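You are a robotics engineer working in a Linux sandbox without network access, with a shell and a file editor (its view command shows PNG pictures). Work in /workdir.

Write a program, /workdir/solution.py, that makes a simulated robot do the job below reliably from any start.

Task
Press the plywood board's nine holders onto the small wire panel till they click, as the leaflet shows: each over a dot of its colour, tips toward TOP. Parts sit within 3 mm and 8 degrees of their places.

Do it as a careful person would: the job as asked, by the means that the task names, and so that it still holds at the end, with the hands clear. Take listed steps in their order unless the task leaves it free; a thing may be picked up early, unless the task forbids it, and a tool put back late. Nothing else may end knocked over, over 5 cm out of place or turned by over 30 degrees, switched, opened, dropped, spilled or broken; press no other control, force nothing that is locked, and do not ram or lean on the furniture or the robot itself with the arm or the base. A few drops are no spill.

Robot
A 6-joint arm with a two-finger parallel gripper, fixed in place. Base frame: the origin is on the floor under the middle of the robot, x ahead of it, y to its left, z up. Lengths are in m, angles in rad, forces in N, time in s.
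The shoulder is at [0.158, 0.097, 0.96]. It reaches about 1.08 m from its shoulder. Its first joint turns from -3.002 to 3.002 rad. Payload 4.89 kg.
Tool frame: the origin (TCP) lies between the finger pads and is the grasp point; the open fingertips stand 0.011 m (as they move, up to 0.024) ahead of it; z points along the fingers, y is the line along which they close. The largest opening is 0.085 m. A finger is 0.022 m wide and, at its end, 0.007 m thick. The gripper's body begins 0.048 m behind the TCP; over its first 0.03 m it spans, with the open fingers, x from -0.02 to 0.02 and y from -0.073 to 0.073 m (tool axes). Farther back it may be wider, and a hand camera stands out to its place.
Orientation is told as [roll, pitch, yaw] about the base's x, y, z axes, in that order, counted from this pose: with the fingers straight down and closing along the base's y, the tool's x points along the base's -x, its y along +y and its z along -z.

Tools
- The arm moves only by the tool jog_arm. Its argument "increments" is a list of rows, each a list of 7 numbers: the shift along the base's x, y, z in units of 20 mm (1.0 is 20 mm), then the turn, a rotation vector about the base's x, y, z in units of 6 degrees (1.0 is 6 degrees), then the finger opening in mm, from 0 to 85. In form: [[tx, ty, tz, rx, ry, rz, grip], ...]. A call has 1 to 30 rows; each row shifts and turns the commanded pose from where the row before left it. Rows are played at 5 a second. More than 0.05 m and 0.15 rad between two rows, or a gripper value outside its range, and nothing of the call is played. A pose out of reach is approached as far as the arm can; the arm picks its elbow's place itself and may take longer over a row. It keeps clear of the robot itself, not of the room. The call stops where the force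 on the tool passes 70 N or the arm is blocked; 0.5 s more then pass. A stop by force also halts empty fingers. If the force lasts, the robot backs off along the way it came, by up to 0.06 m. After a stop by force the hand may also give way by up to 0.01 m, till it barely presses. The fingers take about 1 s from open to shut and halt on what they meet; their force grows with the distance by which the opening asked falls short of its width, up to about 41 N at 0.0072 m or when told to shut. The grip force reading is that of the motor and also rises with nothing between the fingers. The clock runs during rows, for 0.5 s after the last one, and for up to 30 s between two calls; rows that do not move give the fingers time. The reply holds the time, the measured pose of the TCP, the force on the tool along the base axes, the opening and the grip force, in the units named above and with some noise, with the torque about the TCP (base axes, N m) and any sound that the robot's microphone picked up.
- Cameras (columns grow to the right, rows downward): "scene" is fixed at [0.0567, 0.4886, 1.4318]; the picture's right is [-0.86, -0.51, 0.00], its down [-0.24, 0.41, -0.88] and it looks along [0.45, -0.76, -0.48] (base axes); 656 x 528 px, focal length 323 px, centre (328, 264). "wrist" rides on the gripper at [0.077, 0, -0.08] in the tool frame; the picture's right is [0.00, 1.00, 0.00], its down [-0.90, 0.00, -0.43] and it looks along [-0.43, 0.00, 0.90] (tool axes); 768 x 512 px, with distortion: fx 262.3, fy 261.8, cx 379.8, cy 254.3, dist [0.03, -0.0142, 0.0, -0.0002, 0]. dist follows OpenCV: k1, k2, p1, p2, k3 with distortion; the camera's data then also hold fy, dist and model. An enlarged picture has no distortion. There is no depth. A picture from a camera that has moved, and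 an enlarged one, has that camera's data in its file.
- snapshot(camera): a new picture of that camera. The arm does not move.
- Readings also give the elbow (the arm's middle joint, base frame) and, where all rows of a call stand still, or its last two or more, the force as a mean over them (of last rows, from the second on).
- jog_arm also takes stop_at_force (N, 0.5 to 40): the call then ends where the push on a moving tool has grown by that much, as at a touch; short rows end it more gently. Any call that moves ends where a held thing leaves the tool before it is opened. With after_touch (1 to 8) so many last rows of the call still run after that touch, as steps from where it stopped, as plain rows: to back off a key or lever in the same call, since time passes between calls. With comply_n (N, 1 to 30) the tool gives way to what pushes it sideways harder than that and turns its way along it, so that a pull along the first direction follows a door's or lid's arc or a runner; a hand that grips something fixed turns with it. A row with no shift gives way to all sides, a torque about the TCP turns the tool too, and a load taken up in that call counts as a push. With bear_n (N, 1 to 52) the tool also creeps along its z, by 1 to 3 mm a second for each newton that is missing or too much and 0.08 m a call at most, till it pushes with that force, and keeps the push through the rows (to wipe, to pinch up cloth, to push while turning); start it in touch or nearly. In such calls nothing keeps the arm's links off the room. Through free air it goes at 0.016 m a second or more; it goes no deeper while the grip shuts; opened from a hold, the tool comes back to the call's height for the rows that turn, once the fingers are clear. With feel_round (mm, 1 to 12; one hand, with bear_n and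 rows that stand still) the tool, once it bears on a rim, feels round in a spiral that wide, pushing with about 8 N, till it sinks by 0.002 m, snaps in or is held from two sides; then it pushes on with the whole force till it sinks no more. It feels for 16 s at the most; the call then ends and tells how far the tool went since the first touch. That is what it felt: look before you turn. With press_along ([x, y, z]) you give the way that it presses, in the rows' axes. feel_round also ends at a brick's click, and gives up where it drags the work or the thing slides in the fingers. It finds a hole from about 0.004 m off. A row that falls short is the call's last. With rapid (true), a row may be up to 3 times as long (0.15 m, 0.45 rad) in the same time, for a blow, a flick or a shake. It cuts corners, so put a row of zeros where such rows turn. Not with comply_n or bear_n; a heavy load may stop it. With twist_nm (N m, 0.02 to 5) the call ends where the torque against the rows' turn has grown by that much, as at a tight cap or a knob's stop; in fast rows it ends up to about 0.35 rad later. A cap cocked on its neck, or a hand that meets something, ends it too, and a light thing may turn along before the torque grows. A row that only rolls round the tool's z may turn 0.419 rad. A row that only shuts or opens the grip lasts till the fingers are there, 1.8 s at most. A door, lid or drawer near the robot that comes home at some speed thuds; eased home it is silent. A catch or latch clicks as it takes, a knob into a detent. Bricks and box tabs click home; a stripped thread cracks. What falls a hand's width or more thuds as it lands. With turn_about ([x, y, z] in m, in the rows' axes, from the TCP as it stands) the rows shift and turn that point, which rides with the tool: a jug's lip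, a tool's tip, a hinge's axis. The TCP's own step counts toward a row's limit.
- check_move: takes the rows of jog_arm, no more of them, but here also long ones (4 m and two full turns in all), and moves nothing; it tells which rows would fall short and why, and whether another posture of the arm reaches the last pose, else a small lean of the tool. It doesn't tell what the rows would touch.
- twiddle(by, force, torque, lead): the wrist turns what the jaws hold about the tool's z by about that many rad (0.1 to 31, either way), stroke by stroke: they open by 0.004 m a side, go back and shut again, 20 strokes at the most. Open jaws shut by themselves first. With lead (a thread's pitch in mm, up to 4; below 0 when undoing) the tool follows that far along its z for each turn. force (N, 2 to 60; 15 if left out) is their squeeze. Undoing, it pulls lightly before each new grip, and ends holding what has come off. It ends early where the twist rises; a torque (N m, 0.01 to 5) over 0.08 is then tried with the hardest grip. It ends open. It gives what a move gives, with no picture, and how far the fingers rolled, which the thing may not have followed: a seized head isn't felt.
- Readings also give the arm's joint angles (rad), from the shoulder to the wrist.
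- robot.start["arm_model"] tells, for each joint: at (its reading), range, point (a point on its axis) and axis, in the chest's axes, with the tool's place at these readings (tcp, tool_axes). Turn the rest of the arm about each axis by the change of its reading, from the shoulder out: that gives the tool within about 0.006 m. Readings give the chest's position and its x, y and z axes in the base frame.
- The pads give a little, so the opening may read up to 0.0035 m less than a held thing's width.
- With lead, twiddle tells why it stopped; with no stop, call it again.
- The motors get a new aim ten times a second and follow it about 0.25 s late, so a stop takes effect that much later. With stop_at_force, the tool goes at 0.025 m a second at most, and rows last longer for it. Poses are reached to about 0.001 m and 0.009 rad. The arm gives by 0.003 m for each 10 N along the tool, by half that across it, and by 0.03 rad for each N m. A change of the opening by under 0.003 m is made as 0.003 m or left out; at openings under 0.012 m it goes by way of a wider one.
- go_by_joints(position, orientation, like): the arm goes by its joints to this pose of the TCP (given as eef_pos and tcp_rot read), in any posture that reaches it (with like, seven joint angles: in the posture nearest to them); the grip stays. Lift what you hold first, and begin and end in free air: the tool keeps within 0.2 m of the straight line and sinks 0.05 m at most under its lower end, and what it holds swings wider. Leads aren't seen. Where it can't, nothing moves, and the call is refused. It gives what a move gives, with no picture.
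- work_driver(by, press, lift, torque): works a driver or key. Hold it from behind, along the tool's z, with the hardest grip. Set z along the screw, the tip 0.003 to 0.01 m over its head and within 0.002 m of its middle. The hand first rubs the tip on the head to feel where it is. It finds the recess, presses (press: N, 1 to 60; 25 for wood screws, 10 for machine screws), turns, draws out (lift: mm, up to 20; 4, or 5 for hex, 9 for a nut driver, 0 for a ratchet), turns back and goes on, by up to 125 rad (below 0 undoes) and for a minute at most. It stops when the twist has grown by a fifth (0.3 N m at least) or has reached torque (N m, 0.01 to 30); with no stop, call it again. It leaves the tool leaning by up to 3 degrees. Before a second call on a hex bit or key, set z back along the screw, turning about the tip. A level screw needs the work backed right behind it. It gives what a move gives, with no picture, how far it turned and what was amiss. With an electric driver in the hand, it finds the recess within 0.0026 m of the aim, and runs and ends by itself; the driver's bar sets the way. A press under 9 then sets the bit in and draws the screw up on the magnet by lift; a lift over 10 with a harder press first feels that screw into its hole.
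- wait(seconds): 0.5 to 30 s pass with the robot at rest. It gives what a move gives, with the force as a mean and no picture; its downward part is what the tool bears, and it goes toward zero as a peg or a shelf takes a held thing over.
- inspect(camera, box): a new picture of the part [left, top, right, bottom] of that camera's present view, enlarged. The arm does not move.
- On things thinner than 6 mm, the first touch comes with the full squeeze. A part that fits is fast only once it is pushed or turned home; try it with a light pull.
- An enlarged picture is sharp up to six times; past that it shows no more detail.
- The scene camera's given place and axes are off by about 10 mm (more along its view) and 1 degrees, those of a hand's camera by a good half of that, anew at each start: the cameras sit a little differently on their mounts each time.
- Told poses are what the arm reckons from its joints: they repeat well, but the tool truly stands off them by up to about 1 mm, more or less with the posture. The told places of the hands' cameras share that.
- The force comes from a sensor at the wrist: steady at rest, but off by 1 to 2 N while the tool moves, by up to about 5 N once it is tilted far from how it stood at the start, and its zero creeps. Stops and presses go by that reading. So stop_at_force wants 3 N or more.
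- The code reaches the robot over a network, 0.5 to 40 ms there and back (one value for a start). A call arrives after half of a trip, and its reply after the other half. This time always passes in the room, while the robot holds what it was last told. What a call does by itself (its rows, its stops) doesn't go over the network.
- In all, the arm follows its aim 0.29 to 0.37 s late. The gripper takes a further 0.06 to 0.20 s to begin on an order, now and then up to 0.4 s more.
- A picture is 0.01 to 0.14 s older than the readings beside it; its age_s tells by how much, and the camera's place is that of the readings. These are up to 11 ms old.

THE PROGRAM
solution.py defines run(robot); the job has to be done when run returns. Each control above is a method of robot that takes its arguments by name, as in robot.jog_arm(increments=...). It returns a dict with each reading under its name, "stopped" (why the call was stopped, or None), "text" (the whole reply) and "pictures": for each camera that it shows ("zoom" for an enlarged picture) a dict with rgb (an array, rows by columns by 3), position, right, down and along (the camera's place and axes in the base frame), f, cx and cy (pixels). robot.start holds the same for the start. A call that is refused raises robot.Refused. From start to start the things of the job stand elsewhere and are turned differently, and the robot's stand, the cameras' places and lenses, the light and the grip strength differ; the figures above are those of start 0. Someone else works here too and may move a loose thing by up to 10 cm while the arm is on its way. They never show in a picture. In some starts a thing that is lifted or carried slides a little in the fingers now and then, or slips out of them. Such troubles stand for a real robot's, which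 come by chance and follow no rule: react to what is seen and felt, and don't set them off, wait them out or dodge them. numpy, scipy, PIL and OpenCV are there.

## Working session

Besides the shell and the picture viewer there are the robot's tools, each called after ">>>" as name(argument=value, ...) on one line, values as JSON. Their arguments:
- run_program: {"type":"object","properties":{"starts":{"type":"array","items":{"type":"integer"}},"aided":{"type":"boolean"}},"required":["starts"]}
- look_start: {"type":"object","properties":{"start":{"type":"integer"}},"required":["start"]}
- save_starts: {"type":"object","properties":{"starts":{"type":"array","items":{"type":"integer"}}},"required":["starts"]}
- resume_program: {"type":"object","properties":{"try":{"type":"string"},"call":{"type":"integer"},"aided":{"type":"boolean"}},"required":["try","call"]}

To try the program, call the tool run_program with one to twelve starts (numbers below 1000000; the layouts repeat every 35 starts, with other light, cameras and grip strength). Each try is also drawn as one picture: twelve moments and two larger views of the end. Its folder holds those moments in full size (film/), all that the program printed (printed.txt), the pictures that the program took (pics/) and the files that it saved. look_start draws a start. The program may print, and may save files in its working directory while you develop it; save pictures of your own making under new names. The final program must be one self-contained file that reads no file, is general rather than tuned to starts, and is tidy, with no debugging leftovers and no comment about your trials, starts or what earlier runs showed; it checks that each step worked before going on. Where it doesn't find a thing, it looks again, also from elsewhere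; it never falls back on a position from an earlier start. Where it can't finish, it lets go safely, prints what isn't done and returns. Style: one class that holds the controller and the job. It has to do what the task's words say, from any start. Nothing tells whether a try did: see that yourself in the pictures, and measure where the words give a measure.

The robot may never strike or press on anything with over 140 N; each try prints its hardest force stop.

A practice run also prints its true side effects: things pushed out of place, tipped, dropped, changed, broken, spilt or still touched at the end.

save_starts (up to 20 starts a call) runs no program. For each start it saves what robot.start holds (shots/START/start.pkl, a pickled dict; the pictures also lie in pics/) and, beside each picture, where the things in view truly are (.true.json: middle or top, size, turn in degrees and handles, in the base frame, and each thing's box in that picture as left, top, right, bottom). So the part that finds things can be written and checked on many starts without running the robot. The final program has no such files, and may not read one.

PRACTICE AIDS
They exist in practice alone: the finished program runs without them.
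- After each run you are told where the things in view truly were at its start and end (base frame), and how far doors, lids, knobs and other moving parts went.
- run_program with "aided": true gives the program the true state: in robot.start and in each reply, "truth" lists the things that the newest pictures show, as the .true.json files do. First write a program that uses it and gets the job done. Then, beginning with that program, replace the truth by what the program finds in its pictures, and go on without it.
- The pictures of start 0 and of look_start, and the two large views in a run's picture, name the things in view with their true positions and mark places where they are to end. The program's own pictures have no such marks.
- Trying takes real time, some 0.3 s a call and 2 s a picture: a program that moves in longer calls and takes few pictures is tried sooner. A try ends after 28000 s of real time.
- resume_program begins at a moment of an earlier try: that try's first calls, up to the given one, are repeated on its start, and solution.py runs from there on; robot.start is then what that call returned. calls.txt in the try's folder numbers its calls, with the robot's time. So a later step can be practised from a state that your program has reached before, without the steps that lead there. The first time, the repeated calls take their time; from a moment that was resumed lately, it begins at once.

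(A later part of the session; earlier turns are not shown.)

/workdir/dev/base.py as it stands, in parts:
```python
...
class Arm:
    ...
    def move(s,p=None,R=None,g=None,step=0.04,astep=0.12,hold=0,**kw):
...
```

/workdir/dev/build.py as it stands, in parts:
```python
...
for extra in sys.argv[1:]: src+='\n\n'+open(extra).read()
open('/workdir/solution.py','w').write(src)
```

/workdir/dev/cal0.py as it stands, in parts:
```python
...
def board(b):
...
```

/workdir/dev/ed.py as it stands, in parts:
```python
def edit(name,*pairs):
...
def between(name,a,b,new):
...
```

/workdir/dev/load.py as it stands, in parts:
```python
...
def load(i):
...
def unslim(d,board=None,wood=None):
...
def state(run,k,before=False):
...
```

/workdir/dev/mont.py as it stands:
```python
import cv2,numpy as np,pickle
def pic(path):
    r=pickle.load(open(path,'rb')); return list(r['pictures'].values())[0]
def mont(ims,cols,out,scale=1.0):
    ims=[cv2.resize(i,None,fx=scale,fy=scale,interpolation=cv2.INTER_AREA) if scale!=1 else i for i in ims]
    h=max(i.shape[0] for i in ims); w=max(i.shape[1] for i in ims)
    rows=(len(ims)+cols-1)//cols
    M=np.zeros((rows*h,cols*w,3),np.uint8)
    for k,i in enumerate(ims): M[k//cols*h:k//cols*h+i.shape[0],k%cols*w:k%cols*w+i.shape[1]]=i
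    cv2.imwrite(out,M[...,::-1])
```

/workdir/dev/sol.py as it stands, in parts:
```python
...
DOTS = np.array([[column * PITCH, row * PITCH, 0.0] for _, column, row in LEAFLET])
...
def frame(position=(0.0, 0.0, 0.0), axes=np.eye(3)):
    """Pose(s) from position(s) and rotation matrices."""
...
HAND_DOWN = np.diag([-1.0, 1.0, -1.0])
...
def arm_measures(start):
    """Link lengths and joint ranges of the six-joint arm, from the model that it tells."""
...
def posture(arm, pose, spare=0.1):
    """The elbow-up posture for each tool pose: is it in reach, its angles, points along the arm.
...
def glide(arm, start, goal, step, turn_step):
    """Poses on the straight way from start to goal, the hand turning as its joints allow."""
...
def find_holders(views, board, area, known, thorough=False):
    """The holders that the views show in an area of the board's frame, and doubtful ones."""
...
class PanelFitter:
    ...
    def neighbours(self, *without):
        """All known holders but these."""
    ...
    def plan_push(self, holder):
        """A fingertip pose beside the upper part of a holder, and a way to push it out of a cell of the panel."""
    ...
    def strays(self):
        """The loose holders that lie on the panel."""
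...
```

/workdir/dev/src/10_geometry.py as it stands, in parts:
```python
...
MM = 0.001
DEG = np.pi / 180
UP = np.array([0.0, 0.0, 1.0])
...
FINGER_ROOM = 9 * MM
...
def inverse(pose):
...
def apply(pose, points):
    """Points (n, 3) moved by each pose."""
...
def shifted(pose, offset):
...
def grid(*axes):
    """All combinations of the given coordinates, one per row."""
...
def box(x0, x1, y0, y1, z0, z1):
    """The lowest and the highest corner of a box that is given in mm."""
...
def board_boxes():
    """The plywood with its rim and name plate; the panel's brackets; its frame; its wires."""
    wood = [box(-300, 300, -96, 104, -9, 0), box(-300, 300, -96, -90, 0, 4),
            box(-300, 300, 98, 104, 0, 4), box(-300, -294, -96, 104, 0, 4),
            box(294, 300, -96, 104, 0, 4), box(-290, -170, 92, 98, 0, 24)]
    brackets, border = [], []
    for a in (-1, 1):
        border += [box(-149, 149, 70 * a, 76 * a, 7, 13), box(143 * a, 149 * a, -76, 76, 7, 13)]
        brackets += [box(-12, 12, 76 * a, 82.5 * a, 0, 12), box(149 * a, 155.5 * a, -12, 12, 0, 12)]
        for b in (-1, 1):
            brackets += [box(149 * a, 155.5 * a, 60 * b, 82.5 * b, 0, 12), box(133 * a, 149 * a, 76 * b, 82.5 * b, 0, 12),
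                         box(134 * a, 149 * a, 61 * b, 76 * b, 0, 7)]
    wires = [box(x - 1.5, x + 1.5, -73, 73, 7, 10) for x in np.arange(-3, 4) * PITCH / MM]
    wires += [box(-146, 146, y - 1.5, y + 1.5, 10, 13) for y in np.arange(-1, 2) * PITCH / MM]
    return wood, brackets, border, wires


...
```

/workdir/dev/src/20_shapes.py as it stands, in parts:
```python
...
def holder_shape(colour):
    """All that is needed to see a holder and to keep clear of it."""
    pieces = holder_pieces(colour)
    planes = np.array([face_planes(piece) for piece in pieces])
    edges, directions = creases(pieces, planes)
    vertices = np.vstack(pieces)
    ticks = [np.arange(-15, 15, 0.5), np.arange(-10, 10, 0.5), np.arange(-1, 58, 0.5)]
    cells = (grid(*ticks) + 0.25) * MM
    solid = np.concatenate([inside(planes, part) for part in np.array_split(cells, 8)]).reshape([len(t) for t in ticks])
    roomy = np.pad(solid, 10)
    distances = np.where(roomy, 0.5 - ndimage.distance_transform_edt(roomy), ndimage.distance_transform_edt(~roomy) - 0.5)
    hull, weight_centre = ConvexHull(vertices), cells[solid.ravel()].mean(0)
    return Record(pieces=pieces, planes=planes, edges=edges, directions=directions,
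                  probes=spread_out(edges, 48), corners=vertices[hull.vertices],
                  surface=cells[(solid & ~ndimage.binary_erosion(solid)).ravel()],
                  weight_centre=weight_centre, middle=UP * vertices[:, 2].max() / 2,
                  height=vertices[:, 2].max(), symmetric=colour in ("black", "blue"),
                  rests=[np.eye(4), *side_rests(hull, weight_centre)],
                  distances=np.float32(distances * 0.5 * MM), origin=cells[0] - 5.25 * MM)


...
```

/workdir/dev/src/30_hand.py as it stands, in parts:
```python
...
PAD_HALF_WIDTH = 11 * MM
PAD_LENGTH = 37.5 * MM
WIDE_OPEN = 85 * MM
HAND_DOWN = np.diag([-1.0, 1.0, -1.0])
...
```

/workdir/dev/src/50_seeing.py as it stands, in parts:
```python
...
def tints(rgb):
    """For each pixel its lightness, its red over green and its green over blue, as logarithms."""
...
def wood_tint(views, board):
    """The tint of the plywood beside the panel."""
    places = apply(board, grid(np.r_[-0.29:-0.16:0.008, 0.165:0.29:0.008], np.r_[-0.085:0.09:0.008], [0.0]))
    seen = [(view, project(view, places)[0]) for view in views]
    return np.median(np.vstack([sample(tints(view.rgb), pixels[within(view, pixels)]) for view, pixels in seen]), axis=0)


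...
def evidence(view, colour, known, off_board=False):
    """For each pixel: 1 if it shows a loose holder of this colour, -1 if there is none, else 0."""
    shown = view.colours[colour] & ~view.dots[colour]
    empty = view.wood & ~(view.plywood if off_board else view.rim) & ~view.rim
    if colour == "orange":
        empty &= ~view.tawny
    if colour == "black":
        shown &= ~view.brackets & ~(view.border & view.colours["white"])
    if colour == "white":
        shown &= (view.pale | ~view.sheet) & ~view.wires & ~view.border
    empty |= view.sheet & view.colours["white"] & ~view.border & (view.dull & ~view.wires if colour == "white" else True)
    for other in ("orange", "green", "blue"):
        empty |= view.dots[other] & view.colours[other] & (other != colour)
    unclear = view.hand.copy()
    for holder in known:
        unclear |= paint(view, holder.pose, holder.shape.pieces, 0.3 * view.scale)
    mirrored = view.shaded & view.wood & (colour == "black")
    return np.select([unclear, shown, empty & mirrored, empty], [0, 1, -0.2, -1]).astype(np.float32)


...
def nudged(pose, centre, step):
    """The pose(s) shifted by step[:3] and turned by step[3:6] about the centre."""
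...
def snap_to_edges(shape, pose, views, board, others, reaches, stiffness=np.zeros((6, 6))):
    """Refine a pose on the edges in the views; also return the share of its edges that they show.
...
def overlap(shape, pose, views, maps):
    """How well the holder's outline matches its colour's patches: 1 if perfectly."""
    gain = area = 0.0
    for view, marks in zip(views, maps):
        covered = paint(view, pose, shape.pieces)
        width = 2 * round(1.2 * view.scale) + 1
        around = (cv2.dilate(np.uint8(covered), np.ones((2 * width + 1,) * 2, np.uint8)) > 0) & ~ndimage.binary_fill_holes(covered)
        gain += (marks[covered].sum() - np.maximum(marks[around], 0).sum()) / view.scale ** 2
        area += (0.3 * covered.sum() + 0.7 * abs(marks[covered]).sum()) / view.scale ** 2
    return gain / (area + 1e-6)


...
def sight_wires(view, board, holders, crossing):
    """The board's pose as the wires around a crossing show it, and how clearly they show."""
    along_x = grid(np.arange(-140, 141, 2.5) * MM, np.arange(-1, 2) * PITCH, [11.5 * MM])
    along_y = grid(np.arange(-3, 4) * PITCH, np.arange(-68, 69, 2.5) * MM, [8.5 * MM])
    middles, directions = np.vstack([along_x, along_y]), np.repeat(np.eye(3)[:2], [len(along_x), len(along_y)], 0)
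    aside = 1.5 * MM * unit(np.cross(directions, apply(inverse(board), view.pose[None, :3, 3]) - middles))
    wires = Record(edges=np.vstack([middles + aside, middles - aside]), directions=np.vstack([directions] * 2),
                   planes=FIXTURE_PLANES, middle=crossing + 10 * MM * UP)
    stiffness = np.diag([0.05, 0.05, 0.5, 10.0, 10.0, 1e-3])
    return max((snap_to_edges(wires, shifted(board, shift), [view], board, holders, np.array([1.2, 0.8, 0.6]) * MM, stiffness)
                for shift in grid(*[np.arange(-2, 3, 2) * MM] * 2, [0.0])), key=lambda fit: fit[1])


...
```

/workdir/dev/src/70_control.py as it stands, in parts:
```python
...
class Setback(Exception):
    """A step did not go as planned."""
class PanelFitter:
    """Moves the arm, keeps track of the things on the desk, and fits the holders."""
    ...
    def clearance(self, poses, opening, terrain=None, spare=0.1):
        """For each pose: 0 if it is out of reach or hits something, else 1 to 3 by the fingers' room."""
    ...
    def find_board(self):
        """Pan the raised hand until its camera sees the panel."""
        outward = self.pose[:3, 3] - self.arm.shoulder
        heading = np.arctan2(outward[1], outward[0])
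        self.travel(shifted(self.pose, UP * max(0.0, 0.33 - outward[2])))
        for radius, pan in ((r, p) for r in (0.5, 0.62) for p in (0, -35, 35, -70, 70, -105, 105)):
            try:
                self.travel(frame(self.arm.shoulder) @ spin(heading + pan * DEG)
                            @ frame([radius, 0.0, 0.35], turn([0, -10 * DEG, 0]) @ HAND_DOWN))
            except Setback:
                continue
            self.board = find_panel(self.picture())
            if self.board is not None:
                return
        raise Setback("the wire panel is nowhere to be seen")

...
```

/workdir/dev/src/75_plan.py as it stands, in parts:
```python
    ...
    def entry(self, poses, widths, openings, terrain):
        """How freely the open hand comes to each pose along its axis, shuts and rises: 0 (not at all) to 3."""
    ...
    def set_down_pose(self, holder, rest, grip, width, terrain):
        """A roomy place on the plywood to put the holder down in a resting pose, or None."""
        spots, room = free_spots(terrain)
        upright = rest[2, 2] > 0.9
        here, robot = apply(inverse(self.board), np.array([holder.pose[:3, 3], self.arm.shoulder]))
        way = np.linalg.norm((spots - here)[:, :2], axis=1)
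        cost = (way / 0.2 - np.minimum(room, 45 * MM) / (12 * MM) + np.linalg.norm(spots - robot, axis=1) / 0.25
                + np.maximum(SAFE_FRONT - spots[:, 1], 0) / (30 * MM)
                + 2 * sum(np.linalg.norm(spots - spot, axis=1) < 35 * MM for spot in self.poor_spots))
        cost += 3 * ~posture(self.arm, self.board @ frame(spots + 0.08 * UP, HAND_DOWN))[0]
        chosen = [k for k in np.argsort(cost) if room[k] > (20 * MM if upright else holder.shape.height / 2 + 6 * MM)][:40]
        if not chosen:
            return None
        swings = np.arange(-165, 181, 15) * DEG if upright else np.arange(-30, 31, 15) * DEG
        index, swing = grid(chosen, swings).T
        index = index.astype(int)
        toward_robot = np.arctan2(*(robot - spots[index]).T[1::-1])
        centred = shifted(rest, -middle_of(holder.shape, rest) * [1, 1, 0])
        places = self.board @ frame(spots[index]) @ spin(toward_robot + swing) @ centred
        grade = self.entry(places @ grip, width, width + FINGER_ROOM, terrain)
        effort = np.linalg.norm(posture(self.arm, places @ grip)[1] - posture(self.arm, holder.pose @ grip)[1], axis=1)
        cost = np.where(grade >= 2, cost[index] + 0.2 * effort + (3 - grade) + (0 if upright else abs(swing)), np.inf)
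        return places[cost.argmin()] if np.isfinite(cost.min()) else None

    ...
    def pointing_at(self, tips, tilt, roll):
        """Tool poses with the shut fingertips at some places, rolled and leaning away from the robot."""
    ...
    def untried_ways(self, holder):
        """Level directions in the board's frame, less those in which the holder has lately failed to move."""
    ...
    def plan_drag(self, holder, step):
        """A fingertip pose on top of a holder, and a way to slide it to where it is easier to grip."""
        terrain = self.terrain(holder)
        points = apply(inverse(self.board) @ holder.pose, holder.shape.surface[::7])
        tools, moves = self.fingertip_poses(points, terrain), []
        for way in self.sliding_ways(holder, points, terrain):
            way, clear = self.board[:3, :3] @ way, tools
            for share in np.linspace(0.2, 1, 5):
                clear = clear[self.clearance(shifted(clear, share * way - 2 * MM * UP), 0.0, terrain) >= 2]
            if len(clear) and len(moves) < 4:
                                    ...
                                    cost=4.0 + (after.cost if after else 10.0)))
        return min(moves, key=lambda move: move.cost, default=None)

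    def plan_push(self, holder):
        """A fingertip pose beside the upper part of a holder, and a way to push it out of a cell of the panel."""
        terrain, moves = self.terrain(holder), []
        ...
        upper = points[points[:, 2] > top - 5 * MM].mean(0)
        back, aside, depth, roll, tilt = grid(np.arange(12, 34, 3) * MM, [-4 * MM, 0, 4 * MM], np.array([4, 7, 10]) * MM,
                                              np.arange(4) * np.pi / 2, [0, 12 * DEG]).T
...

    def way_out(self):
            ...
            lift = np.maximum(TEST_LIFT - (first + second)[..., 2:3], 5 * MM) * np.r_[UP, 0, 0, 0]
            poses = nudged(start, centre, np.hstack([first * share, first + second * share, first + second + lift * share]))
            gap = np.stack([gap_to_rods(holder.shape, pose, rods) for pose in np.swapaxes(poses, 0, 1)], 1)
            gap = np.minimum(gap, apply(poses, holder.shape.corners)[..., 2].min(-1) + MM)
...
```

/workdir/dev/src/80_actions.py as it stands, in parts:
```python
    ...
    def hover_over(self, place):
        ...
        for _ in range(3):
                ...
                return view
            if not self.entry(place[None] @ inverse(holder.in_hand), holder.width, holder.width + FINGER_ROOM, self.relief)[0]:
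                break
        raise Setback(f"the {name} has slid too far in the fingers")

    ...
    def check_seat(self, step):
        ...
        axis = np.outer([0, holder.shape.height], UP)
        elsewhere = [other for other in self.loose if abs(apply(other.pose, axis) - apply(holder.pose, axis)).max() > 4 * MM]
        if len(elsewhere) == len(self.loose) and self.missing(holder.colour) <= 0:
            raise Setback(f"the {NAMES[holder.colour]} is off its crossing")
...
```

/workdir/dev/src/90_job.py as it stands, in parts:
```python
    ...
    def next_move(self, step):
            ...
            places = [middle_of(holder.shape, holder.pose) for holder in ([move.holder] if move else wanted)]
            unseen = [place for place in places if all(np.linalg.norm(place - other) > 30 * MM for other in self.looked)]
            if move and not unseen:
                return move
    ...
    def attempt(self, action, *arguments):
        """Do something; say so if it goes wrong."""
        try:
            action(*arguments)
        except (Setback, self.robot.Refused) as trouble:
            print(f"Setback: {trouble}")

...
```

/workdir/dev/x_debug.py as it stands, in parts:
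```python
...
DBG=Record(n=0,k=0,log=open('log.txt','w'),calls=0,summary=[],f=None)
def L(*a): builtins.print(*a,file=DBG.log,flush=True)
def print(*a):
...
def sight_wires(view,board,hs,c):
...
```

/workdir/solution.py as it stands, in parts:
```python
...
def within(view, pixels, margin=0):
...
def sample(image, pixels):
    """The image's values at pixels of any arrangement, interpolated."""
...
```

```bash
cd /workdir; python3 - <<'E'
import sys; sys.path.insert(0,'dev')
from ed import *
edit('10_geometry.py',
('''            brackets += [box(149 * a, 155.5 * a, 60 * b, 82.5 * b, 0, 12), box(133 * a, 149 * a, 76 * b, 82.5 * b, 0, 12),
''','''            brackets += [box(149 * a, 155.5 * a, 60 * b, 82.5 * b, 0, 12),
                         box(133 * a, 149 * a, 76 * b, 82.5 * b, 0, 12),
'''))
edit('20_shapes.py',
('''    distances = np.where(roomy, 0.5 - ndimage.distance_transform_edt(roomy), ndimage.distance_transform_edt(~roomy) - 0.5)
''','''    depths, gaps = ndimage.distance_transform_edt(roomy), ndimage.distance_transform_edt(~roomy)
    distances = np.where(roomy, 0.5 - depths, gaps - 0.5)
'''))
edit('30_hand.py',('PAD_LENGTH = 37.5 * MM\n',''))
edit('50_seeing.py',
('''    return np.median(np.vstack([sample(tints(view.rgb), pixels[within(view, pixels)]) for view, pixels in seen]), axis=0)
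''','''    samples = [sample(tints(view.rgb), pixels[within(view, pixels)]) for view, pixels in seen]
    return np.median(np.vstack(samples), axis=0)
'''),
('''    empty |= view.sheet & view.colours["white"] & ~view.border & (view.dull & ~view.wires if colour == "white" else True)
''','''    bare_sheet = view.sheet & view.colours["white"] & ~view.border
    empty |= bare_sheet & view.dull & ~view.wires if colour == "white" else bare_sheet
'''),
('''        around = (cv2.dilate(np.uint8(covered), np.ones((2 * width + 1,) * 2, np.uint8)) > 0) & ~ndimage.binary_fill_holes(covered)
''','''        around = cv2.dilate(np.uint8(covered), np.ones((2 * width + 1,) * 2, np.uint8)) > 0
        around &= ~ndimage.binary_fill_holes(covered)
'''),
('''    return max((snap_to_edges(wires, shifted(board, shift), [view], board, holders, np.array([1.2, 0.8, 0.6]) * MM, stiffness)
                for shift in grid(*[np.arange(-2, 3, 2) * MM] * 2, [0.0])), key=lambda fit: fit[1])
''','''    fits = [snap_to_edges(wires, start, [view], board, holders, np.array([1.2, 0.8, 0.6]) * MM, stiffness)
            for start in shifted(board, grid(*[np.arange(-2, 3, 2) * MM] * 2, [0.0]))]
    return max(fits, key=lambda fit: fit[1])
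'''))
edit('75_plan.py',
('''        chosen = [k for k in np.argsort(cost) if room[k] > (20 * MM if upright else holder.shape.height / 2 + 6 * MM)][:40]
''','''        needed = 20 * MM if upright else holder.shape.height / 2 + 6 * MM
        chosen = [k for k in np.argsort(cost) if room[k] > needed][:40]
'''))
between('75_plan.py','        back, aside, depth, roll, tilt = grid(np.arange(12, 34, 3)','        return min(moves, key=lambda move: move.cost, default=None)\n\n    def way_out','''        back, aside, depth, roll, tilt = grid(np.arange(12, 34, 3) * MM, np.array([-4, 0, 4]) * MM,
                                              np.array([4, 7, 10]) * MM, np.arange(4) * np.pi / 2, [0, 12 * DEG]).T
        for way in self.untried_ways(holder):
            tips = upper * [1, 1, 0] + np.stack([-back, aside, top - depth], -1) @ [way, np.cross(UP, way), UP]
            tools = self.pointing_at(apply(self.board, tips), tilt, roll + np.arctan2(way[1], way[0]))
            stroke = 25 * MM * (way + 0.2 * UP)
            gaps = np.linalg.norm((fitted - points.mean(0) - stroke)[:, :2], axis=1)
            cost = (back + abs(aside) - depth) / (10 * MM) + tilt / (12 * DEG) + self.chance.random()
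            cost += 5 * np.exp(-(gaps / (30 * MM)) ** 2).sum()
            left = np.flatnonzero(self.entry(tools, 0.0, 0.0, self.relief) >= 2)
            for share in np.linspace(0.2, 1, 5):
                part = self.board[:3, :3] @ stroke * share
                left = left[self.clearance(shifted(tools[left], part), 0.0, terrain) > 0]
                if share > 0.5 and len(left):
                    k = left[cost[left].argmin()]
                    moves.append(Record(kind="push", holder=holder, tool=tools[k], way=part, cost=cost[k] - 3 * share))
''')
edit('75_plan.py',
('''            poses = nudged(start, centre, np.hstack([first * share, first + second * share, first + second + lift * share]))
''','''            steps = np.hstack([first * share, first + second * share, first + second + lift * share])
            poses = nudged(start, centre, steps)
'''))
edit('80_actions.py',
('''            if not self.entry(place[None] @ inverse(holder.in_hand), holder.width, holder.width + FINGER_ROOM, self.relief)[0]:
''','''            goal = place @ inverse(holder.in_hand)
            if not self.entry(goal[None], holder.width, holder.width + FINGER_ROOM, self.relief)[0]:
'''),
('''        elsewhere = [other for other in self.loose if abs(apply(other.pose, axis) - apply(holder.pose, axis)).max() > 4 * MM]
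''','''        elsewhere = [other for other in self.loose if abs(apply(other.pose - holder.pose, axis)).max() > 4 * MM]
'''))
edit('90_job.py',
('''            unseen = [place for place in places if all(np.linalg.norm(place - other) > 30 * MM for other in self.looked)]
''','''            unseen = [place for place in places if all(np.linalg.norm(place - old) > 30 * MM for old in self.looked)]
'''),
('''        """Do something; say so if it goes wrong."""
        try:
            action(*arguments)
        except (Setback, self.robot.Refused) as trouble:
''','''        """Do something; say so if it goes wrong, or if its pictures show too little to compute with."""
        try:
            action(*arguments)
        except (Setback, self.robot.Refused, ValueError, IndexError, cv2.error) as trouble:
'''))
edit('70_control.py',
('''            except Setback:
                continue
        return views
''','''            except Setback:
                continue
        if len(views) < 2:
            raise Setback("too few places to look from")
        return views
'''))
E
cat >> dev/x_debug.py <<'E'

def _attempt(self,action,*a):
    DBG.f=self
    def g(*a):
        try: action(*a)
        except (ValueError,IndexError,cv2.error): L(traceback.format_exc()); DBG.summary.append('BUG'); raise
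    return _attempt0(self,g,*a)
_attempt0=PanelFitter.attempt; PanelFitter.attempt=_attempt
E
python3 dev/build.py; awk 'length>120{print FILENAME": "FNR": "length}' dev/src/*.py; grep -n -B3 -A3 '^$' /dev/null; python3 - <<'E'
import re
s=open('/workdir/solution.py').read()
# blank-line consistency before section rules
for m in re.finditer(r'\n+( *)# -{20,}',s): print(len(m.group(0))-len(m.group(0).lstrip('\n'))-1, repr(s[m.end():m.end()+40].split('\n')[0]), len(m.group(1)))
print(repr(s[-60:]))
E
```

```text
2 ' geometry' 0
2 " the holders' shapes" 0
1 ' the hand and the arm' 0
2 ' what is in the way' 0
1 ' pictures' 0
3 ' finding the holders' 0
2 ' measuring in a single view' 0
2 ' the other things on the desk' 0
2 ' ways to hold a holder' 0
1 ' the controller and the job' 0
1 ' moving' 4
1 ' looking' 4
1 ' getting to know the desk' 4
1 ' keeping track of the holders' 4
2 ' choosing grips and places' 4
1 ' handling a holder' 4
1 ' pressing a holder home' 4
1 ' the job' 4
'd home.")\n\n\ndef run(robot):\n    PanelFitter(robot).do_job()\n'
```

```bash
cd /workdir; cat > dev/build.py <<'E'
import glob,re,sys
src=''.join(open(f).read() for f in sorted(glob.glob('/workdir/dev/src/*.py')))
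src=re.sub(r'\n+(# -{20,})',r'\n\n\n\1',src); src=re.sub(r'\n+(    # -{20,})',r'\n\n\1',src)
open('/workdir/dev/sol.py','w').write(src)
for extra in sys.argv[1:]: src+='\n\n'+open(extra).read()
open('/workdir/solution.py','w').write(src)
E
python3 dev/build.py; cd dev; export OMP_NUM_THREADS=1 PYTHONPATH=.:$PYTHONPATH; cat load.py | head -30; cat > /tmp/t.py <<'E'
from load import *
import sol
f=state('020_start6',32,False)
E
sed -n 1,30p t_ways.py
```

```text
import sys; sys.path.insert(0,'/workdir/dev')
from sol import *
from mont import *
import glob,time,pickle
def load(i):
    return pickle.load(open(sorted(glob.glob(f'/workdir/runs/*_start{i}/data.pkl'))[-1],'rb'))
COL={v:k for k,v in NAMES.items()}
np.set_printoptions(precision=2,suppress=True,linewidth=200)
def overlay(v,hs,board,size=240,others=()):
    im=v.rgb.copy()
    for h in hs:
        for u in project(v,visible_edges(h.shape,h.pose,v,board,others)[0])[0]: cv2.circle(im,tuple((u*16).astype(int)),12,(255,0,255) if h.colour!='orange' else (0,255,255),-1,shift=4)
    if size is None: return im
    c=project(v,apply(hs[0].pose,hs[0].shape.middle[None])[0])[0]
    return cv2.getRectSubPix(im,(size,size),tuple(map(float,c)))
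def offline(i):
    R=pickle.load(open('/tmp/fits0.pkl','rb'))+pickle.load(open('/tmp/fits6.pkl','rb'))
    D=load(i); f=PanelFitter.__new__(PanelFitter); f.arm=D['arm']; f.board=D['board']; f.seated={}; f.poor_spots=[]; f.held=None
    f.clutter=np.vstack(pickle.load(open(f'/tmp/clutter{i}.pkl','rb'))); f.loose=[Record(colour=c,shape=holder_shape(c),pose=p) for j,c,p in R if j==i]
    f.relief=f.terrain(); return f
def tell(f,m):
    if m is None: return 'NONE'
    if m.kind=='drag': return 'DRAG way %s c%.2f lean %d'%((m.way@f.board[:3,:3]*1e3).round(),m.cost,np.degrees(lean(m.tool)))
    if m.kind=='park': return 'PARK c%.2f m%.2f lean %d'%(m.cost,m.mark,np.degrees(lean(m.holder.pose@m.grip)))
    h=m.holder; kind='SEAT' if m.kind=='seat' else 'stand' if m.place[2,2]>.9 else 'lay'
    return '%s c%.2f m%.2f ax%s w%.0f o%.0f lean %d>%d'%(kind,m.cost,m.mark,'xyz'[abs(m.grip[:3,1]).argmax()],m.width*1e3,m.opening*1e3,np.degrees(lean(h.pose@m.grip)),np.degrees(lean(m.place@m.grip)))+(' tip%.1f'%((m.grip[2,3]-tip_reach(m.width))*1e3) if m.kind=='seat' else ' at%s'%(apply(inverse(f.board),m.place[None,:3,3])[0,:2]*1e3).astype(int))
def unslim(d,board=None,wood=None):
    v=Record(rgb=cv2.imdecode(d['jpg'],1),**{k:d[k] for k in d if k!='jpg'})
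    if board is not None: sort_pixels(v,board,wood)
    return v
import sys,re,glob
for r in sys.argv[1:]:
    Ls=open(f'/workdir/runs/{r}/log.txt').read().split('\n'); print('==',r)
    for i,l in enumerate(Ls):
        if l.startswith('   WAY'):
            pick=[x for x in Ls[:i] if re.match(r' t\d+ call',x)][-1]; m=re.search(r'call (\d+) (\w+) (\w+\[.*?\] el-?\d+).*?m([\d.]+) ax(\w)',pick)
            out=[]
            for x in Ls[i+1:i+8]:
                if x.startswith('STEP') or 'sight#' in x: break
                out.append(x.strip().replace('!! Setback: the holder is ','')[:34])
            print(re.sub(' +',' ',' '.join([*m.groups(),l[6:],*out])).replace('wires ','').replace('. ',' '))
```

```bash
cd /workdir/dev; export OMP_NUM_THREADS=1 PYTHONPATH=.:$PYTHONPATH; tail -n +31 load.py; cat > /tmp/t.py <<'E'
from load import *
r=state('020_start6',32,False)
f,D=r if isinstance(r,tuple) else (r,None)
f.poor_ways=[]; f.poor_grips=[]; f.chance=np.random.default_rng(0)
m=f.plan_push(f.strays()[0]); print(m.way@f.board[:3,:3]*1e3,m.cost,apply(inverse(f.board),m.tool[None,:3,3])*1e3)
D=pickle.load(open('/workdir/runs/020_start6/k032.pkl','rb')); v=unslim(D['views'][2],D['board'],D['wood'])
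print(sight_wires(v,D['board'],f.neighbours(),DOTS[4])[1])
vs=[unslim(x,D['board'],D['wood']) for x in D['views']]
c=apply(inverse(f.board),D['place'][None])[0,:2]
print([(h.colour,round(h.score,2)) for h in find_holders(vs,f.board,c+[[-.075],[.075]],list(f.seated.values()),True)[0]])
E
python3 /tmp/t.py; cd /workdir; python3 dev/build.py dev/x_debug.py dev/x_watch.py
```

```text
def H(c,p): return Record(colour=c,shape=holder_shape(c),pose=p,score=1.5)
def state(run,k,before=False):
    D=pickle.load(open(f'/workdir/runs/{run}/k{k:03d}.pkl','rb')); S=D['before'] if before else D
    f=PanelFitter.__new__(PanelFitter); f.arm=Record(**S['arm']); f.board=S['board']; f.wood=S['wood']; f.pose=S['pose']
    f.seated={k:H(*v) for k,v in S['seated'].items()}; f.loose=[H(*v) for v in S['loose']]
    f.poor_spots=[]; f.poor_grips=[]; f.poor_ways=[]; f.vain_searches=0; f.chance=np.random.default_rng(0); f.unsure=[]; f.held=None; f.clutter=pickle.load(open(f'/workdir/runs/{run}/clutter.pkl','rb'))
    f.relief=f.terrain(); return f,D
def mm(f,p): return (apply(inverse(f.board),np.reshape(p,(1,3)))[0]*1e3).round(1)
[-24.15   6.47   5.  ] 3.7572594932982035 [[-48.6   12.49  48.54]]
0.7609709636093454
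[('blue', np.float64(1.74))]
```

>>> run_program(starts=[35,37,39,40,45,50], aided=true)

```text
start 35: the program ran to its end; ended at 1584 s after 795 calls; force stops 0; side effects: none; picture: runs/026_start35/film.png
truly, at the start (base frame, m): caliper sleeve middle [0.725, 0.212, 0.878], turned -104.0 degrees; pliers fork middle [0.638, -0.12, 0.872], turned 10.0 degrees; long clip hook middle [0.82, 0.208, 0.877], turned -120.0 degrees; long clip hook middle [0.688, -0.316, 0.873], turned -25.0 degrees; pen loop middle [0.76, -0.215, 0.878], turned 79.0 degrees; pen loop middle [0.867, 0.192, 0.869], turned 169.0 degrees; short clip hook middle [0.867, 0.157, 0.869], turned 91.0 degrees; short clip hook middle [0.867, -0.214, 0.869], turned 85.0 degrees; short clip hook middle [0.715, -0.282, 0.878], turned 116.0 degrees; small wire panel middle [0.751, -0.02, 0.879], turned -90.0 degrees; tool panel project board middle [0.755, -0.02, 0.876], turned -90.0 degrees; thick printed peg middle [0.905, 0.055, 0.875], turned -90.0 degrees; printed peg middle [0.92, 0.105, 0.875], turned -90.0 degrees; printed hook middle [0.931, -0.016, 0.864], turned -140.0 degrees
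truly, at the end (base frame, m): caliper sleeve middle [0.787, 0.09, 0.884], turned -90.0 degrees; pliers fork middle [0.787, 0.017, 0.894], turned -90.0 degrees; long clip hook middle [0.787, -0.129, 0.9], turned -90.0 degrees; long clip hook middle [0.787, -0.056, 0.9], turned -90.0 degrees; pen loop middle [0.751, 0.053, 0.889], turned -90.0 degrees; pen loop middle [0.751, -0.093, 0.889], turned 90.0 degrees; short clip hook middle [0.714, -0.02, 0.888], turned -90.0 degrees; short clip hook middle [0.714, -0.129, 0.888], turned -90.0 degrees; short clip hook middle [0.714, 0.09, 0.888], turned -90.0 degrees; small wire panel middle [0.751, -0.02, 0.879], turned -90.0 degrees; tool panel project board middle [0.755, -0.02, 0.876], turned -90.0 degrees; bench scale tare button middle [0.929, -0.255, 0.879], slid to -0.0 (shut 0.0, open 0.002); printed hook middle [0.931, -0.016, 0.864], turned -140.0 degrees; thick printed peg middle [0.905, 0.055, 0.875], turned -90.0 degrees; bench scale middle [1.015, -0.2, 0.869], turned -90.0 degrees; filament scrap middle [0.933, -0.328, 0.861], turned -60.0 degrees
truly, parts that move: bench scale tare button slides from 0 (shut) to 2 (open) mm: -0 at the start, -0 to -0 on the way, -0 at the end; printer file button slides from 0 (shut) to 2 (open) mm: -0 at the start, -0 to -0 on the way, -0 at the end; printer heat button slides from 0 (shut) to 2 (open) mm: -0 at the start, -0 to -0 on the way, -0 at the end; print bed slides from -32 (shut) to 32 (open) mm: -0 at the start, -0 to -0 on the way, -0 at the end
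seated 9 real 1862 calls 795 rss 554 blau blaS oral orau oraS greu greS grel greu greS blul bluu bluS bluD bluD bluD bluD !o way to grip the pen loop@439 !o way to grip the pen loop@445 bluD bluD bluD bluD blul bluu bluS whiu whiS whil whiu whiS whil whiu whiS ! holders are pressed home.@795

start 37: the program ran to its end; ended at 1495 s after 767 calls; force stops 0; side effects: none; picture: runs/026_start37/film.png
truly, at the start (base frame, m): caliper sleeve middle [0.653, 0.248, 0.878], turned 145.0 degrees; pliers fork middle [0.592, -0.062, 0.873], turned 35.0 degrees; long clip hook middle [0.773, 0.184, 0.877], turned 78.0 degrees; long clip hook middle [0.677, -0.272, 0.877], turned 56.0 degrees; pen loop middle [0.696, -0.203, 0.878], turned 136.0 degrees; pen loop middle [0.594, 0.252, 0.869], turned 177.0 degrees; short clip hook middle [0.711, 0.178, 0.878], turned 136.0 degrees; short clip hook middle [0.593, -0.211, 0.869], turned -86.0 degrees; short clip hook middle [0.816, -0.293, 0.869], turned 96.0 degrees; small wire panel middle [0.701, -0.02, 0.879], turned -90.0 degrees; tool panel project board middle [0.705, -0.02, 0.876], turned -90.0 degrees
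truly, at the end (base frame, m): caliper sleeve middle [0.737, 0.089, 0.884], turned 90.0 degrees; pliers fork middle [0.737, 0.016, 0.894], turned -90.0 degrees; long clip hook middle [0.737, -0.13, 0.9], turned -90.0 degrees; long clip hook middle [0.737, -0.057, 0.9], turned -90.0 degrees; pen loop middle [0.701, 0.053, 0.889], turned 90.0 degrees; pen loop middle [0.701, -0.093, 0.889], turned 90.0 degrees; short clip hook middle [0.664, 0.089, 0.888], turned -90.0 degrees; short clip hook middle [0.664, -0.02, 0.888], turned -90.0 degrees; short clip hook middle [0.664, -0.13, 0.888], turned -90.0 degrees; small wire panel middle [0.701, -0.02, 0.879], turned -90.0 degrees; tool panel project board middle [0.705, -0.02, 0.876], turned -90.0 degrees; printed hook middle [0.881, -0.016, 0.864], turned -140.0 degrees; thick printed peg middle [0.855, 0.055, 0.875], turned -90.0 degrees; printed peg middle [0.87, 0.105, 0.875], turned -90.0 degrees; printed test cube middle [0.96, -0.035, 0.87], turned -75.0 degrees; bench scale middle [0.965, -0.2, 0.869], turned -90.0 degrees
truly, parts that move: bench scale tare button slides from 0 (shut) to 2 (open) mm: -0 at the start, -0 to -0 on the way, -0 at the end; print bed slides from -32 (shut) to 32 (open) mm: -0 at the start, -0 to -0 on the way, -0 at the end; printer file button slides from 0 (shut) to 2 (open) mm: -0 at the start, -0 to -0 on the way, -0 at the end
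seated 9 real 1781 calls 767 rss 500 blau blaS oral orau oraS !slip@159 oral W !slip@184 orau W oraS greu greS grel ~ greu greS blul bluu bluS blul bluu bluS whiu whiS whil !slip@597 whiu whiS whil !slip@668 whil whiu whiS ! holders are pressed home.@767

start 39: the program ran to its end; ended at 1490 s after 754 calls; force stops 0; side effects: none; picture: runs/026_start39/film.png
truly, at the start (base frame, m): caliper sleeve middle [0.927, 0.298, 0.869], turned -123.0 degrees; pliers fork middle [0.772, -0.144, 0.878], turned -55.0 degrees; long clip hook middle [0.69, 0.319, 0.874], turned -180.0 degrees; long clip hook middle [0.743, -0.103, 0.877], turned -177.0 degrees; pen loop middle [0.823, -0.14, 0.878], turned 38.0 degrees; pen loop middle [0.7, 0.444, 0.869], turned 160.0 degrees; short clip hook middle [0.814, 0.317, 0.878], turned -35.0 degrees; short clip hook middle [0.785, -0.049, 0.878], turned 71.0 degrees; short clip hook middle [0.805, -0.102, 0.885], turned 0.0 degrees
truly, at the end (base frame, m): caliper sleeve middle [0.837, 0.239, 0.884], turned 90.0 degrees; pliers fork middle [0.837, 0.166, 0.894], turned -90.0 degrees; long clip hook middle [0.837, 0.093, 0.9], turned -90.0 degrees; long clip hook middle [0.837, 0.02, 0.9], turned -90.0 degrees; pen loop middle [0.801, 0.203, 0.889], turned 90.0 degrees; pen loop middle [0.801, 0.057, 0.889], turned -90.0 degrees; short clip hook middle [0.764, 0.13, 0.888], turned -90.0 degrees; short clip hook middle [0.764, 0.02, 0.888], turned -90.0 degrees; short clip hook middle [0.764, 0.239, 0.888], turned -90.0 degrees; small wire panel middle [0.801, 0.13, 0.879], turned -90.0 degrees; tool panel project board middle [0.805, 0.13, 0.876], turned -90.0 degrees; printed hook middle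 [0.981, 0.134, 0.864], turned -140.0 degrees; thick printed peg middle [0.955, 0.205, 0.875], turned -90.0 degrees; bench scale tare button middle [0.979, -0.105, 0.879], slid to -0.0 (shut 0.0, open 0.002); printed test cube middle [1.06, 0.115, 0.87], turned -75.0 degrees; bench scale middle [1.065, -0.05, 0.869], turned -90.0 degrees
truly, parts that move: bench scale tare button slides from 0 (shut) to 2 (open) mm: -0 at the start, -0 to -0 on the way, -0 at the end; print head slides from 0 (shut) to 100 (open) mm: 90 at the start, 90 to 90 on the way, 90 at the end; printer file button slides from 0 (shut) to 2 (open) mm: -0 at the start, -0 to -0 on the way, -0 at the end
seated 9 real 1728 calls 754 rss 498 blal blau blaS !slip@105 blaS orau oraS !slip@183 orau W oraS greu greS greu greS blul bluu bluS blul bluu bluS whiS whil whiu whiS !slip@604 whiu whiS whil whiu whiS ! holders are pressed home.@754

start 40: the program ran to its end; ended at 3 s after 3 calls; force stops 0; side effects: none; picture: runs/026_start40/film.png
truly, at the start (base frame, m): caliper sleeve middle [0.574, -0.589, 0.869], turned 121.0 degrees; pliers fork middle [0.253, -0.754, 0.877], turned 133.0 degrees; long clip hook middle [0.509, -0.477, 0.877], turned -29.0 degrees; long clip hook middle [0.176, -0.658, 0.868], turned -130.0 degrees; pen loop middle [0.237, -0.875, 0.879], turned 50.0 degrees; pen loop middle [0.588, -0.465, 0.878], turned -166.0 degrees; short clip hook middle [0.651, -0.5, 0.869], turned 53.0 degrees; short clip hook middle [0.204, -0.77, 0.878], turned 123.0 degrees; short clip hook middle [0.153, -0.79, 0.878], turned -94.0 degrees
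truly, at the end (base frame, m): caliper sleeve middle [0.574, -0.589, 0.869], turned 121.0 degrees; pliers fork middle [0.253, -0.754, 0.877], turned 133.0 degrees; long clip hook middle [0.509, -0.477, 0.877], turned -29.0 degrees; long clip hook middle [0.176, -0.658, 0.868], turned -130.0 degrees; pen loop middle [0.237, -0.875, 0.879], turned 50.0 degrees; pen loop middle [0.588, -0.465, 0.878], turned -166.0 degrees; short clip hook middle [0.651, -0.5, 0.869], turned 53.0 degrees; short clip hook middle [0.204, -0.77, 0.878], turned 123.0 degrees; short clip hook middle [0.153, -0.79, 0.878], turned -94.0 degrees
seated 0 real 3 calls 3 rss 110 !None@1 !None@2 !None@3 !ook), 9 (short clip hook).@3

start 45: the program ran to its end; ended at 1211 s after 623 calls; force stops 0; side effects: none; picture: runs/026_start45/film.png
truly, at the start (base frame, m): caliper sleeve middle [0.879, 0.258, 0.869], turned -29.0 degrees; pliers fork middle [0.87, -0.243, 0.877], turned 67.0 degrees; long clip hook middle [0.871, 0.164, 0.877], turned 71.0 degrees; long clip hook middle [0.75, -0.332, 0.897], turned 180.0 degrees; pen loop middle [0.857, -0.332, 0.886], turned -90.0 degrees; pen loop middle [0.741, 0.244, 0.869], turned -110.0 degrees; short clip hook middle [0.799, 0.136, 0.878], turned -47.0 degrees; short clip hook middle [0.833, -0.298, 0.878], turned -62.0 degrees; short clip hook middle [0.793, -0.29, 0.878], turned 135.0 degrees
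truly, at the end (base frame, m): caliper sleeve middle [0.837, 0.04, 0.884], turned -90.0 degrees; pliers fork middle [0.837, -0.033, 0.894], turned -90.0 degrees; long clip hook middle [0.837, -0.179, 0.9], turned -90.0 degrees; long clip hook middle [0.837, -0.106, 0.9], turned -90.0 degrees; pen loop middle [0.801, 0.003, 0.889], turned -90.0 degrees; pen loop middle [0.801, -0.143, 0.889], turned -90.0 degrees; short clip hook middle [0.764, -0.07, 0.888], turned -90.0 degrees; short clip hook middle [0.764, -0.179, 0.888], turned -89.0 degrees; short clip hook middle [0.764, 0.04, 0.888], turned -90.0 degrees; small wire panel middle [0.801, -0.07, 0.879], turned -90.0 degrees; tool panel project board middle [0.805, -0.07, 0.876], turned -90.0 degrees; bench scale tare button middle [0.979, -0.305, 0.879], slid to -0.0 (shut 0.0, open 0.002); printed hook middle [0.981, -0.066, 0.864], turned -140.0 degrees; thick printed peg middle [0.955, 0.005, 0.875], turned -90.0 degrees; filament scrap middle [0.983, -0.378, 0.861], turned -60.0 degrees; printed peg middle [0.97, 0.055, 0.875], turned -90.0 degrees
truly, parts that move: bench scale tare button slides from 0 (shut) to 2 (open) mm: -0 at the start, -0 to -0 on the way, -0 at the end; print head slides from 0 (shut) to 100 (open) mm: 90 at the start, 90 to 90 on the way, 90 at the end; printer file button slides from 0 (shut) to 2 (open) mm: -0 at the start, -0 to -0 on the way, -0 at the end
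seated 9 real 1425 calls 623 rss 506 blau blaS oral orau oraS greS grel greu greS bluS blul bluu bluS whiu whiS whiu whiS whil whiu whiS ! holders are pressed home.@623

start 50: the program ran to its end; ended at 1375 s after 720 calls; force stops 0; side effects: none; picture: runs/026_start50/film.png
truly, at the start (base frame, m): caliper sleeve middle [0.865, 0.351, 0.878], turned 24.0 degrees; pliers fork middle [0.8, -0.186, 0.877], turned 35.0 degrees; long clip hook middle [0.734, 0.183, 0.868], turned 108.0 degrees; long clip hook middle [0.911, -0.167, 0.877], turned 70.0 degrees; pen loop middle [0.877, -0.184, 0.878], turned -7.0 degrees; pen loop middle [0.966, 0.158, 0.876], turned -65.0 degrees; short clip hook middle [0.744, 0.306, 0.874], turned -171.0 degrees; short clip hook middle [0.828, -0.107, 0.878], turned 141.0 degrees; short clip hook middle [0.781, -0.109, 0.878], turned 14.0 degrees
truly, at the end (base frame, m): caliper sleeve middle [0.887, 0.189, 0.884], turned 90.0 degrees; pliers fork middle [0.887, 0.116, 0.894], turned -90.0 degrees; long clip hook middle [0.887, 0.043, 0.9], turned -90.0 degrees; long clip hook middle [0.887, -0.03, 0.9], turned -90.0 degrees; pen loop middle [0.851, 0.007, 0.889], turned -90.0 degrees; pen loop middle [0.851, 0.153, 0.889], turned 90.0 degrees; short clip hook middle [0.814, -0.03, 0.888], turned -90.0 degrees; short clip hook middle [0.814, 0.08, 0.888], turned -90.0 degrees; short clip hook middle [0.814, 0.189, 0.888], turned -90.0 degrees; small wire panel middle [0.851, 0.08, 0.879], turned -90.0 degrees; tool panel project board middle [0.855, 0.08, 0.876], turned -90.0 degrees; bench scale tare button middle [1.029, -0.155, 0.879], slid to -0.0 (shut 0.0, open 0.002); printed hook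 middle [1.031, 0.084, 0.864], turned -140.0 degrees; thick printed peg middle [1.005, 0.155, 0.875], turned -90.0 degrees; filament scrap middle [1.033, -0.228, 0.861], turned -60.0 degrees; printed peg middle [1.02, 0.205, 0.875], turned -90.0 degrees
truly, parts that move: bench scale tare button slides from 0 (shut) to 2 (open) mm: -0 at the start, -0 to -0 on the way, -0 at the end; printer file button slides from 0 (shut) to 2 (open) mm: -0 at the start, -0 to -0 on the way, -0 at the end
seated 9 real 1639 calls 720 rss 486 blau blaS oral orau oraS greu greS grel greu greS bluu bluS blul bluu bluS whiu !slip@458 whiu !slip@485 whiu whiS whil whiu whiS whil whiu whiS ! holders are pressed home.@720
```

```bash
cd /workdir
cat runs/026_start40/log.txt; cat runs/026_start40/calls.txt; ls runs/026_start40 runs/026_start40/pics; grep -n "bluD\|DRAG" runs/026_start35/log.txt | cut -c1-160
```

```text
!! Setback: the arm fell short: None
!! Setback: the arm fell short: None
!! Setback: the arm fell short: None
!! Not done: step 1 (caliper sleeve), 2 (pliers fork), 3 (long clip hook), 4 (long clip hook), 5 (pen loop), 6 (pen loop), 7 (short clip hook), 8 (short clip hook), 9 (short clip hook).
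1 1.5 s jog_arm
2 2.3 s jog_arm
3 3.2 s jog_arm
runs/026_start40:
calls.txt
film
film.png
log.txt
pics
printed.txt
solution.py

runs/026_start40/pics:
000_scene.json
000_scene.png
000_wrist.json
000_wrist.png
156: t751 call 391 DRAG blue[-211  117   -1] el0 az169 s1.71 way [-9.  2.  0.] c14.00 lean 0
167: t779 call 403 DRAG blue[-220  119   -1] el0 az169 s1.79 way [-9. -0.  0.] c14.00 lean 0
178: t810 call 415 DRAG blue[-228  118   -1] el0 az169 s1.79 way [9. 2. 0.] c14.00 lean 0
188: t838 call 427 DRAG blue[-219  120   -1] el0 az169 s1.78 way [ 9. -2.  0.] c14.00 lean 0
216: t896 call 451 DRAG blue[-210  118    0] el0 az169 s1.70 way [-2.  9.  0.] c14.00 lean 0
225: t923 call 463 DRAG blue[-213  126   -1] el0 az169 s1.78 way [-6. -6.  0.] c14.00 lean 0
235: t948 call 475 DRAG blue[-219  120   -1] el0 az169 s1.80 way [-9. -2.  0.] c14.00 lean 0
245: t978 call 487 DRAG blue[-228  118   -1] el0 az169 s1.80 way [-45.  -0.   0.] c12.26 lean 0
```

>>> save_starts(starts=[40,5,75])

```text
shots/40: start.pkl, pics/000_scene.true.json, pics/000_wrist.true.json
shots/5: start.pkl, pics/000_scene.true.json, pics/000_wrist.true.json
shots/75: start.pkl, pics/000_scene.true.json, pics/000_wrist.true.json
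```

```bash
cd /workdir/dev; export OMP_NUM_THREADS=1 PYTHONPATH=.:$PYTHONPATH; cat > /tmp/t.py <<'E'
from load import *
for s in (40,5,75):
    S=pickle.load(open(f'/workdir/shots/{s}/start.pkl','rb'))
    print(s,{k:S[k] for k in ('eef_pos','tcp_rot','joint angles','chest position','chest axes')})
    arm=arm_measures(S); print(vars(arm))
    pose=frame(S["eef_pos"], Rotation.from_euler("xyz", S["tcp_rot"]).as_matrix() @ HAND_DOWN)
    print(posture(arm,pose)[:2]); o=pose[:3,3]-arm.shoulder; print(o)
    g=shifted(pose,UP*max(0,.33-o[2])); rows=glide(arm,pose,g,.042,.135); print(rows[:,:3,3], posture(arm,rows)[0])
E
python3 /tmp/t.py
```

```text
40 {'eef_pos': [-0.0499, -0.558, 1.1341], 'tcp_rot': [0.0, 0.0, 0.002], 'joint angles': [-2.004, 0.143, 0.0, 1.438, 1.583, 1.571, -2.004], 'chest position': [-0.0001, -0.0001, 0.96], 'chest axes': [[1.0, 0.0002, 0.0], [-0.0002, 1.0, 0.0], [0.0, 0.0, 1.0]]}
{'shoulder': array([ 0.06, -0.  ,  0.96]), 'upper': np.float64(0.42503405125254357), 'fore': np.float64(0.3920082978672816), 'side': np.float64(0.13401499), 'wrist': np.float64(0.10003368999999994), 'hand': np.float64(0.24201197000000002), 'ranges': array([[-2.97,  2.97],
       [-1.66,  1.95],
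       [ 0.03,  2.86],
       [-1.15,  4.76],
       [-2.97,  2.97],
       [-3.05,  3.05]])}
(np.True_, array([-2.  ,  0.  ,  1.57, -2.01]))
[-0.11 -0.56  0.17]
[[-0.05 -0.56  1.17]
 [-0.05 -0.56  1.21]
 [-0.05 -0.56  1.25]
 [-0.05 -0.56  1.29]] [ True  True  True  True]
5 {'eef_pos': [-0.0069, -0.5603, 1.1564], 'tcp_rot': [0.0, 0.0, 0.002], 'joint angles': [-1.929, 0.133, 0.0, 1.393, 1.527, 1.571, -1.93], 'chest position': [-0.0001, 0.0002, 0.96], 'chest axes': [[1.0, 0.0002, 0.0], [-0.0002, 1.0, 0.0], [0.0, 0.0, 1.0]]}
{'shoulder': array([0.06, 0.  , 0.96]), 'upper': np.float64(0.42499178682081895), 'fore': np.float64(0.3920179088298783), 'side': np.float64(0.13403418), 'wrist': np.float64(0.09999212000000002), 'hand': np.float64(0.2420709), 'ranges': array([[-2.97,  2.97],
       [-1.66,  1.95],
       [ 0.03,  2.86],
       [-1.15,  4.76],
       [-2.97,  2.97],
       [-3.05,  3.05]])}
(np.True_, array([-1.93,  0.  ,  1.57, -1.93]))
[-0.07 -0.56  0.2 ]
[[-0.01 -0.56  1.19]
 [-0.01 -0.56  1.22]
 [-0.01 -0.56  1.26]
 [-0.01 -0.56  1.29]] [ True  True  True  True]
75 {'eef_pos': [0.3208, -0.321, 1.1614], 'tcp_rot': [0.0, -0.002, 0.0], 'joint angles': [-1.218, -0.237, 0.0, 1.731, 1.494, 1.569, -1.218], 'chest position': [-0.0, -0.0001, 0.9599], 'chest axes': [[1.0, 0.0002, 0.0], [-0.0002, 1.0, 0.0], [0.0, 0.0, 1.0]]}
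{'shoulder': array([ 0.06, -0.  ,  0.96]), 'upper': np.float64(0.4249497515503797), 'fore': np.float64(0.3919916139328704), 'side': np.float64(0.13401587000000004), 'wrist': np.float64(0.10000189999999999), 'hand': np.float64(0.24198517000000003), 'ranges': array([[-2.97,  2.97],
       [-1.66,  1.95],
       [ 0.03,  2.86],
       [-1.15,  4.76],
       [-2.97,  2.97],
       [-3.05,  3.05]])}
(np.True_, array([-1.22, -0.  ,  1.57, -1.22]))
[ 0.26 -0.32  0.2 ]
[[ 0.32 -0.32  1.19]
 [ 0.32 -0.32  1.23]
 [ 0.32 -0.32  1.26]
 [ 0.32 -0.32  1.29]] [ True  True  True  True]
```

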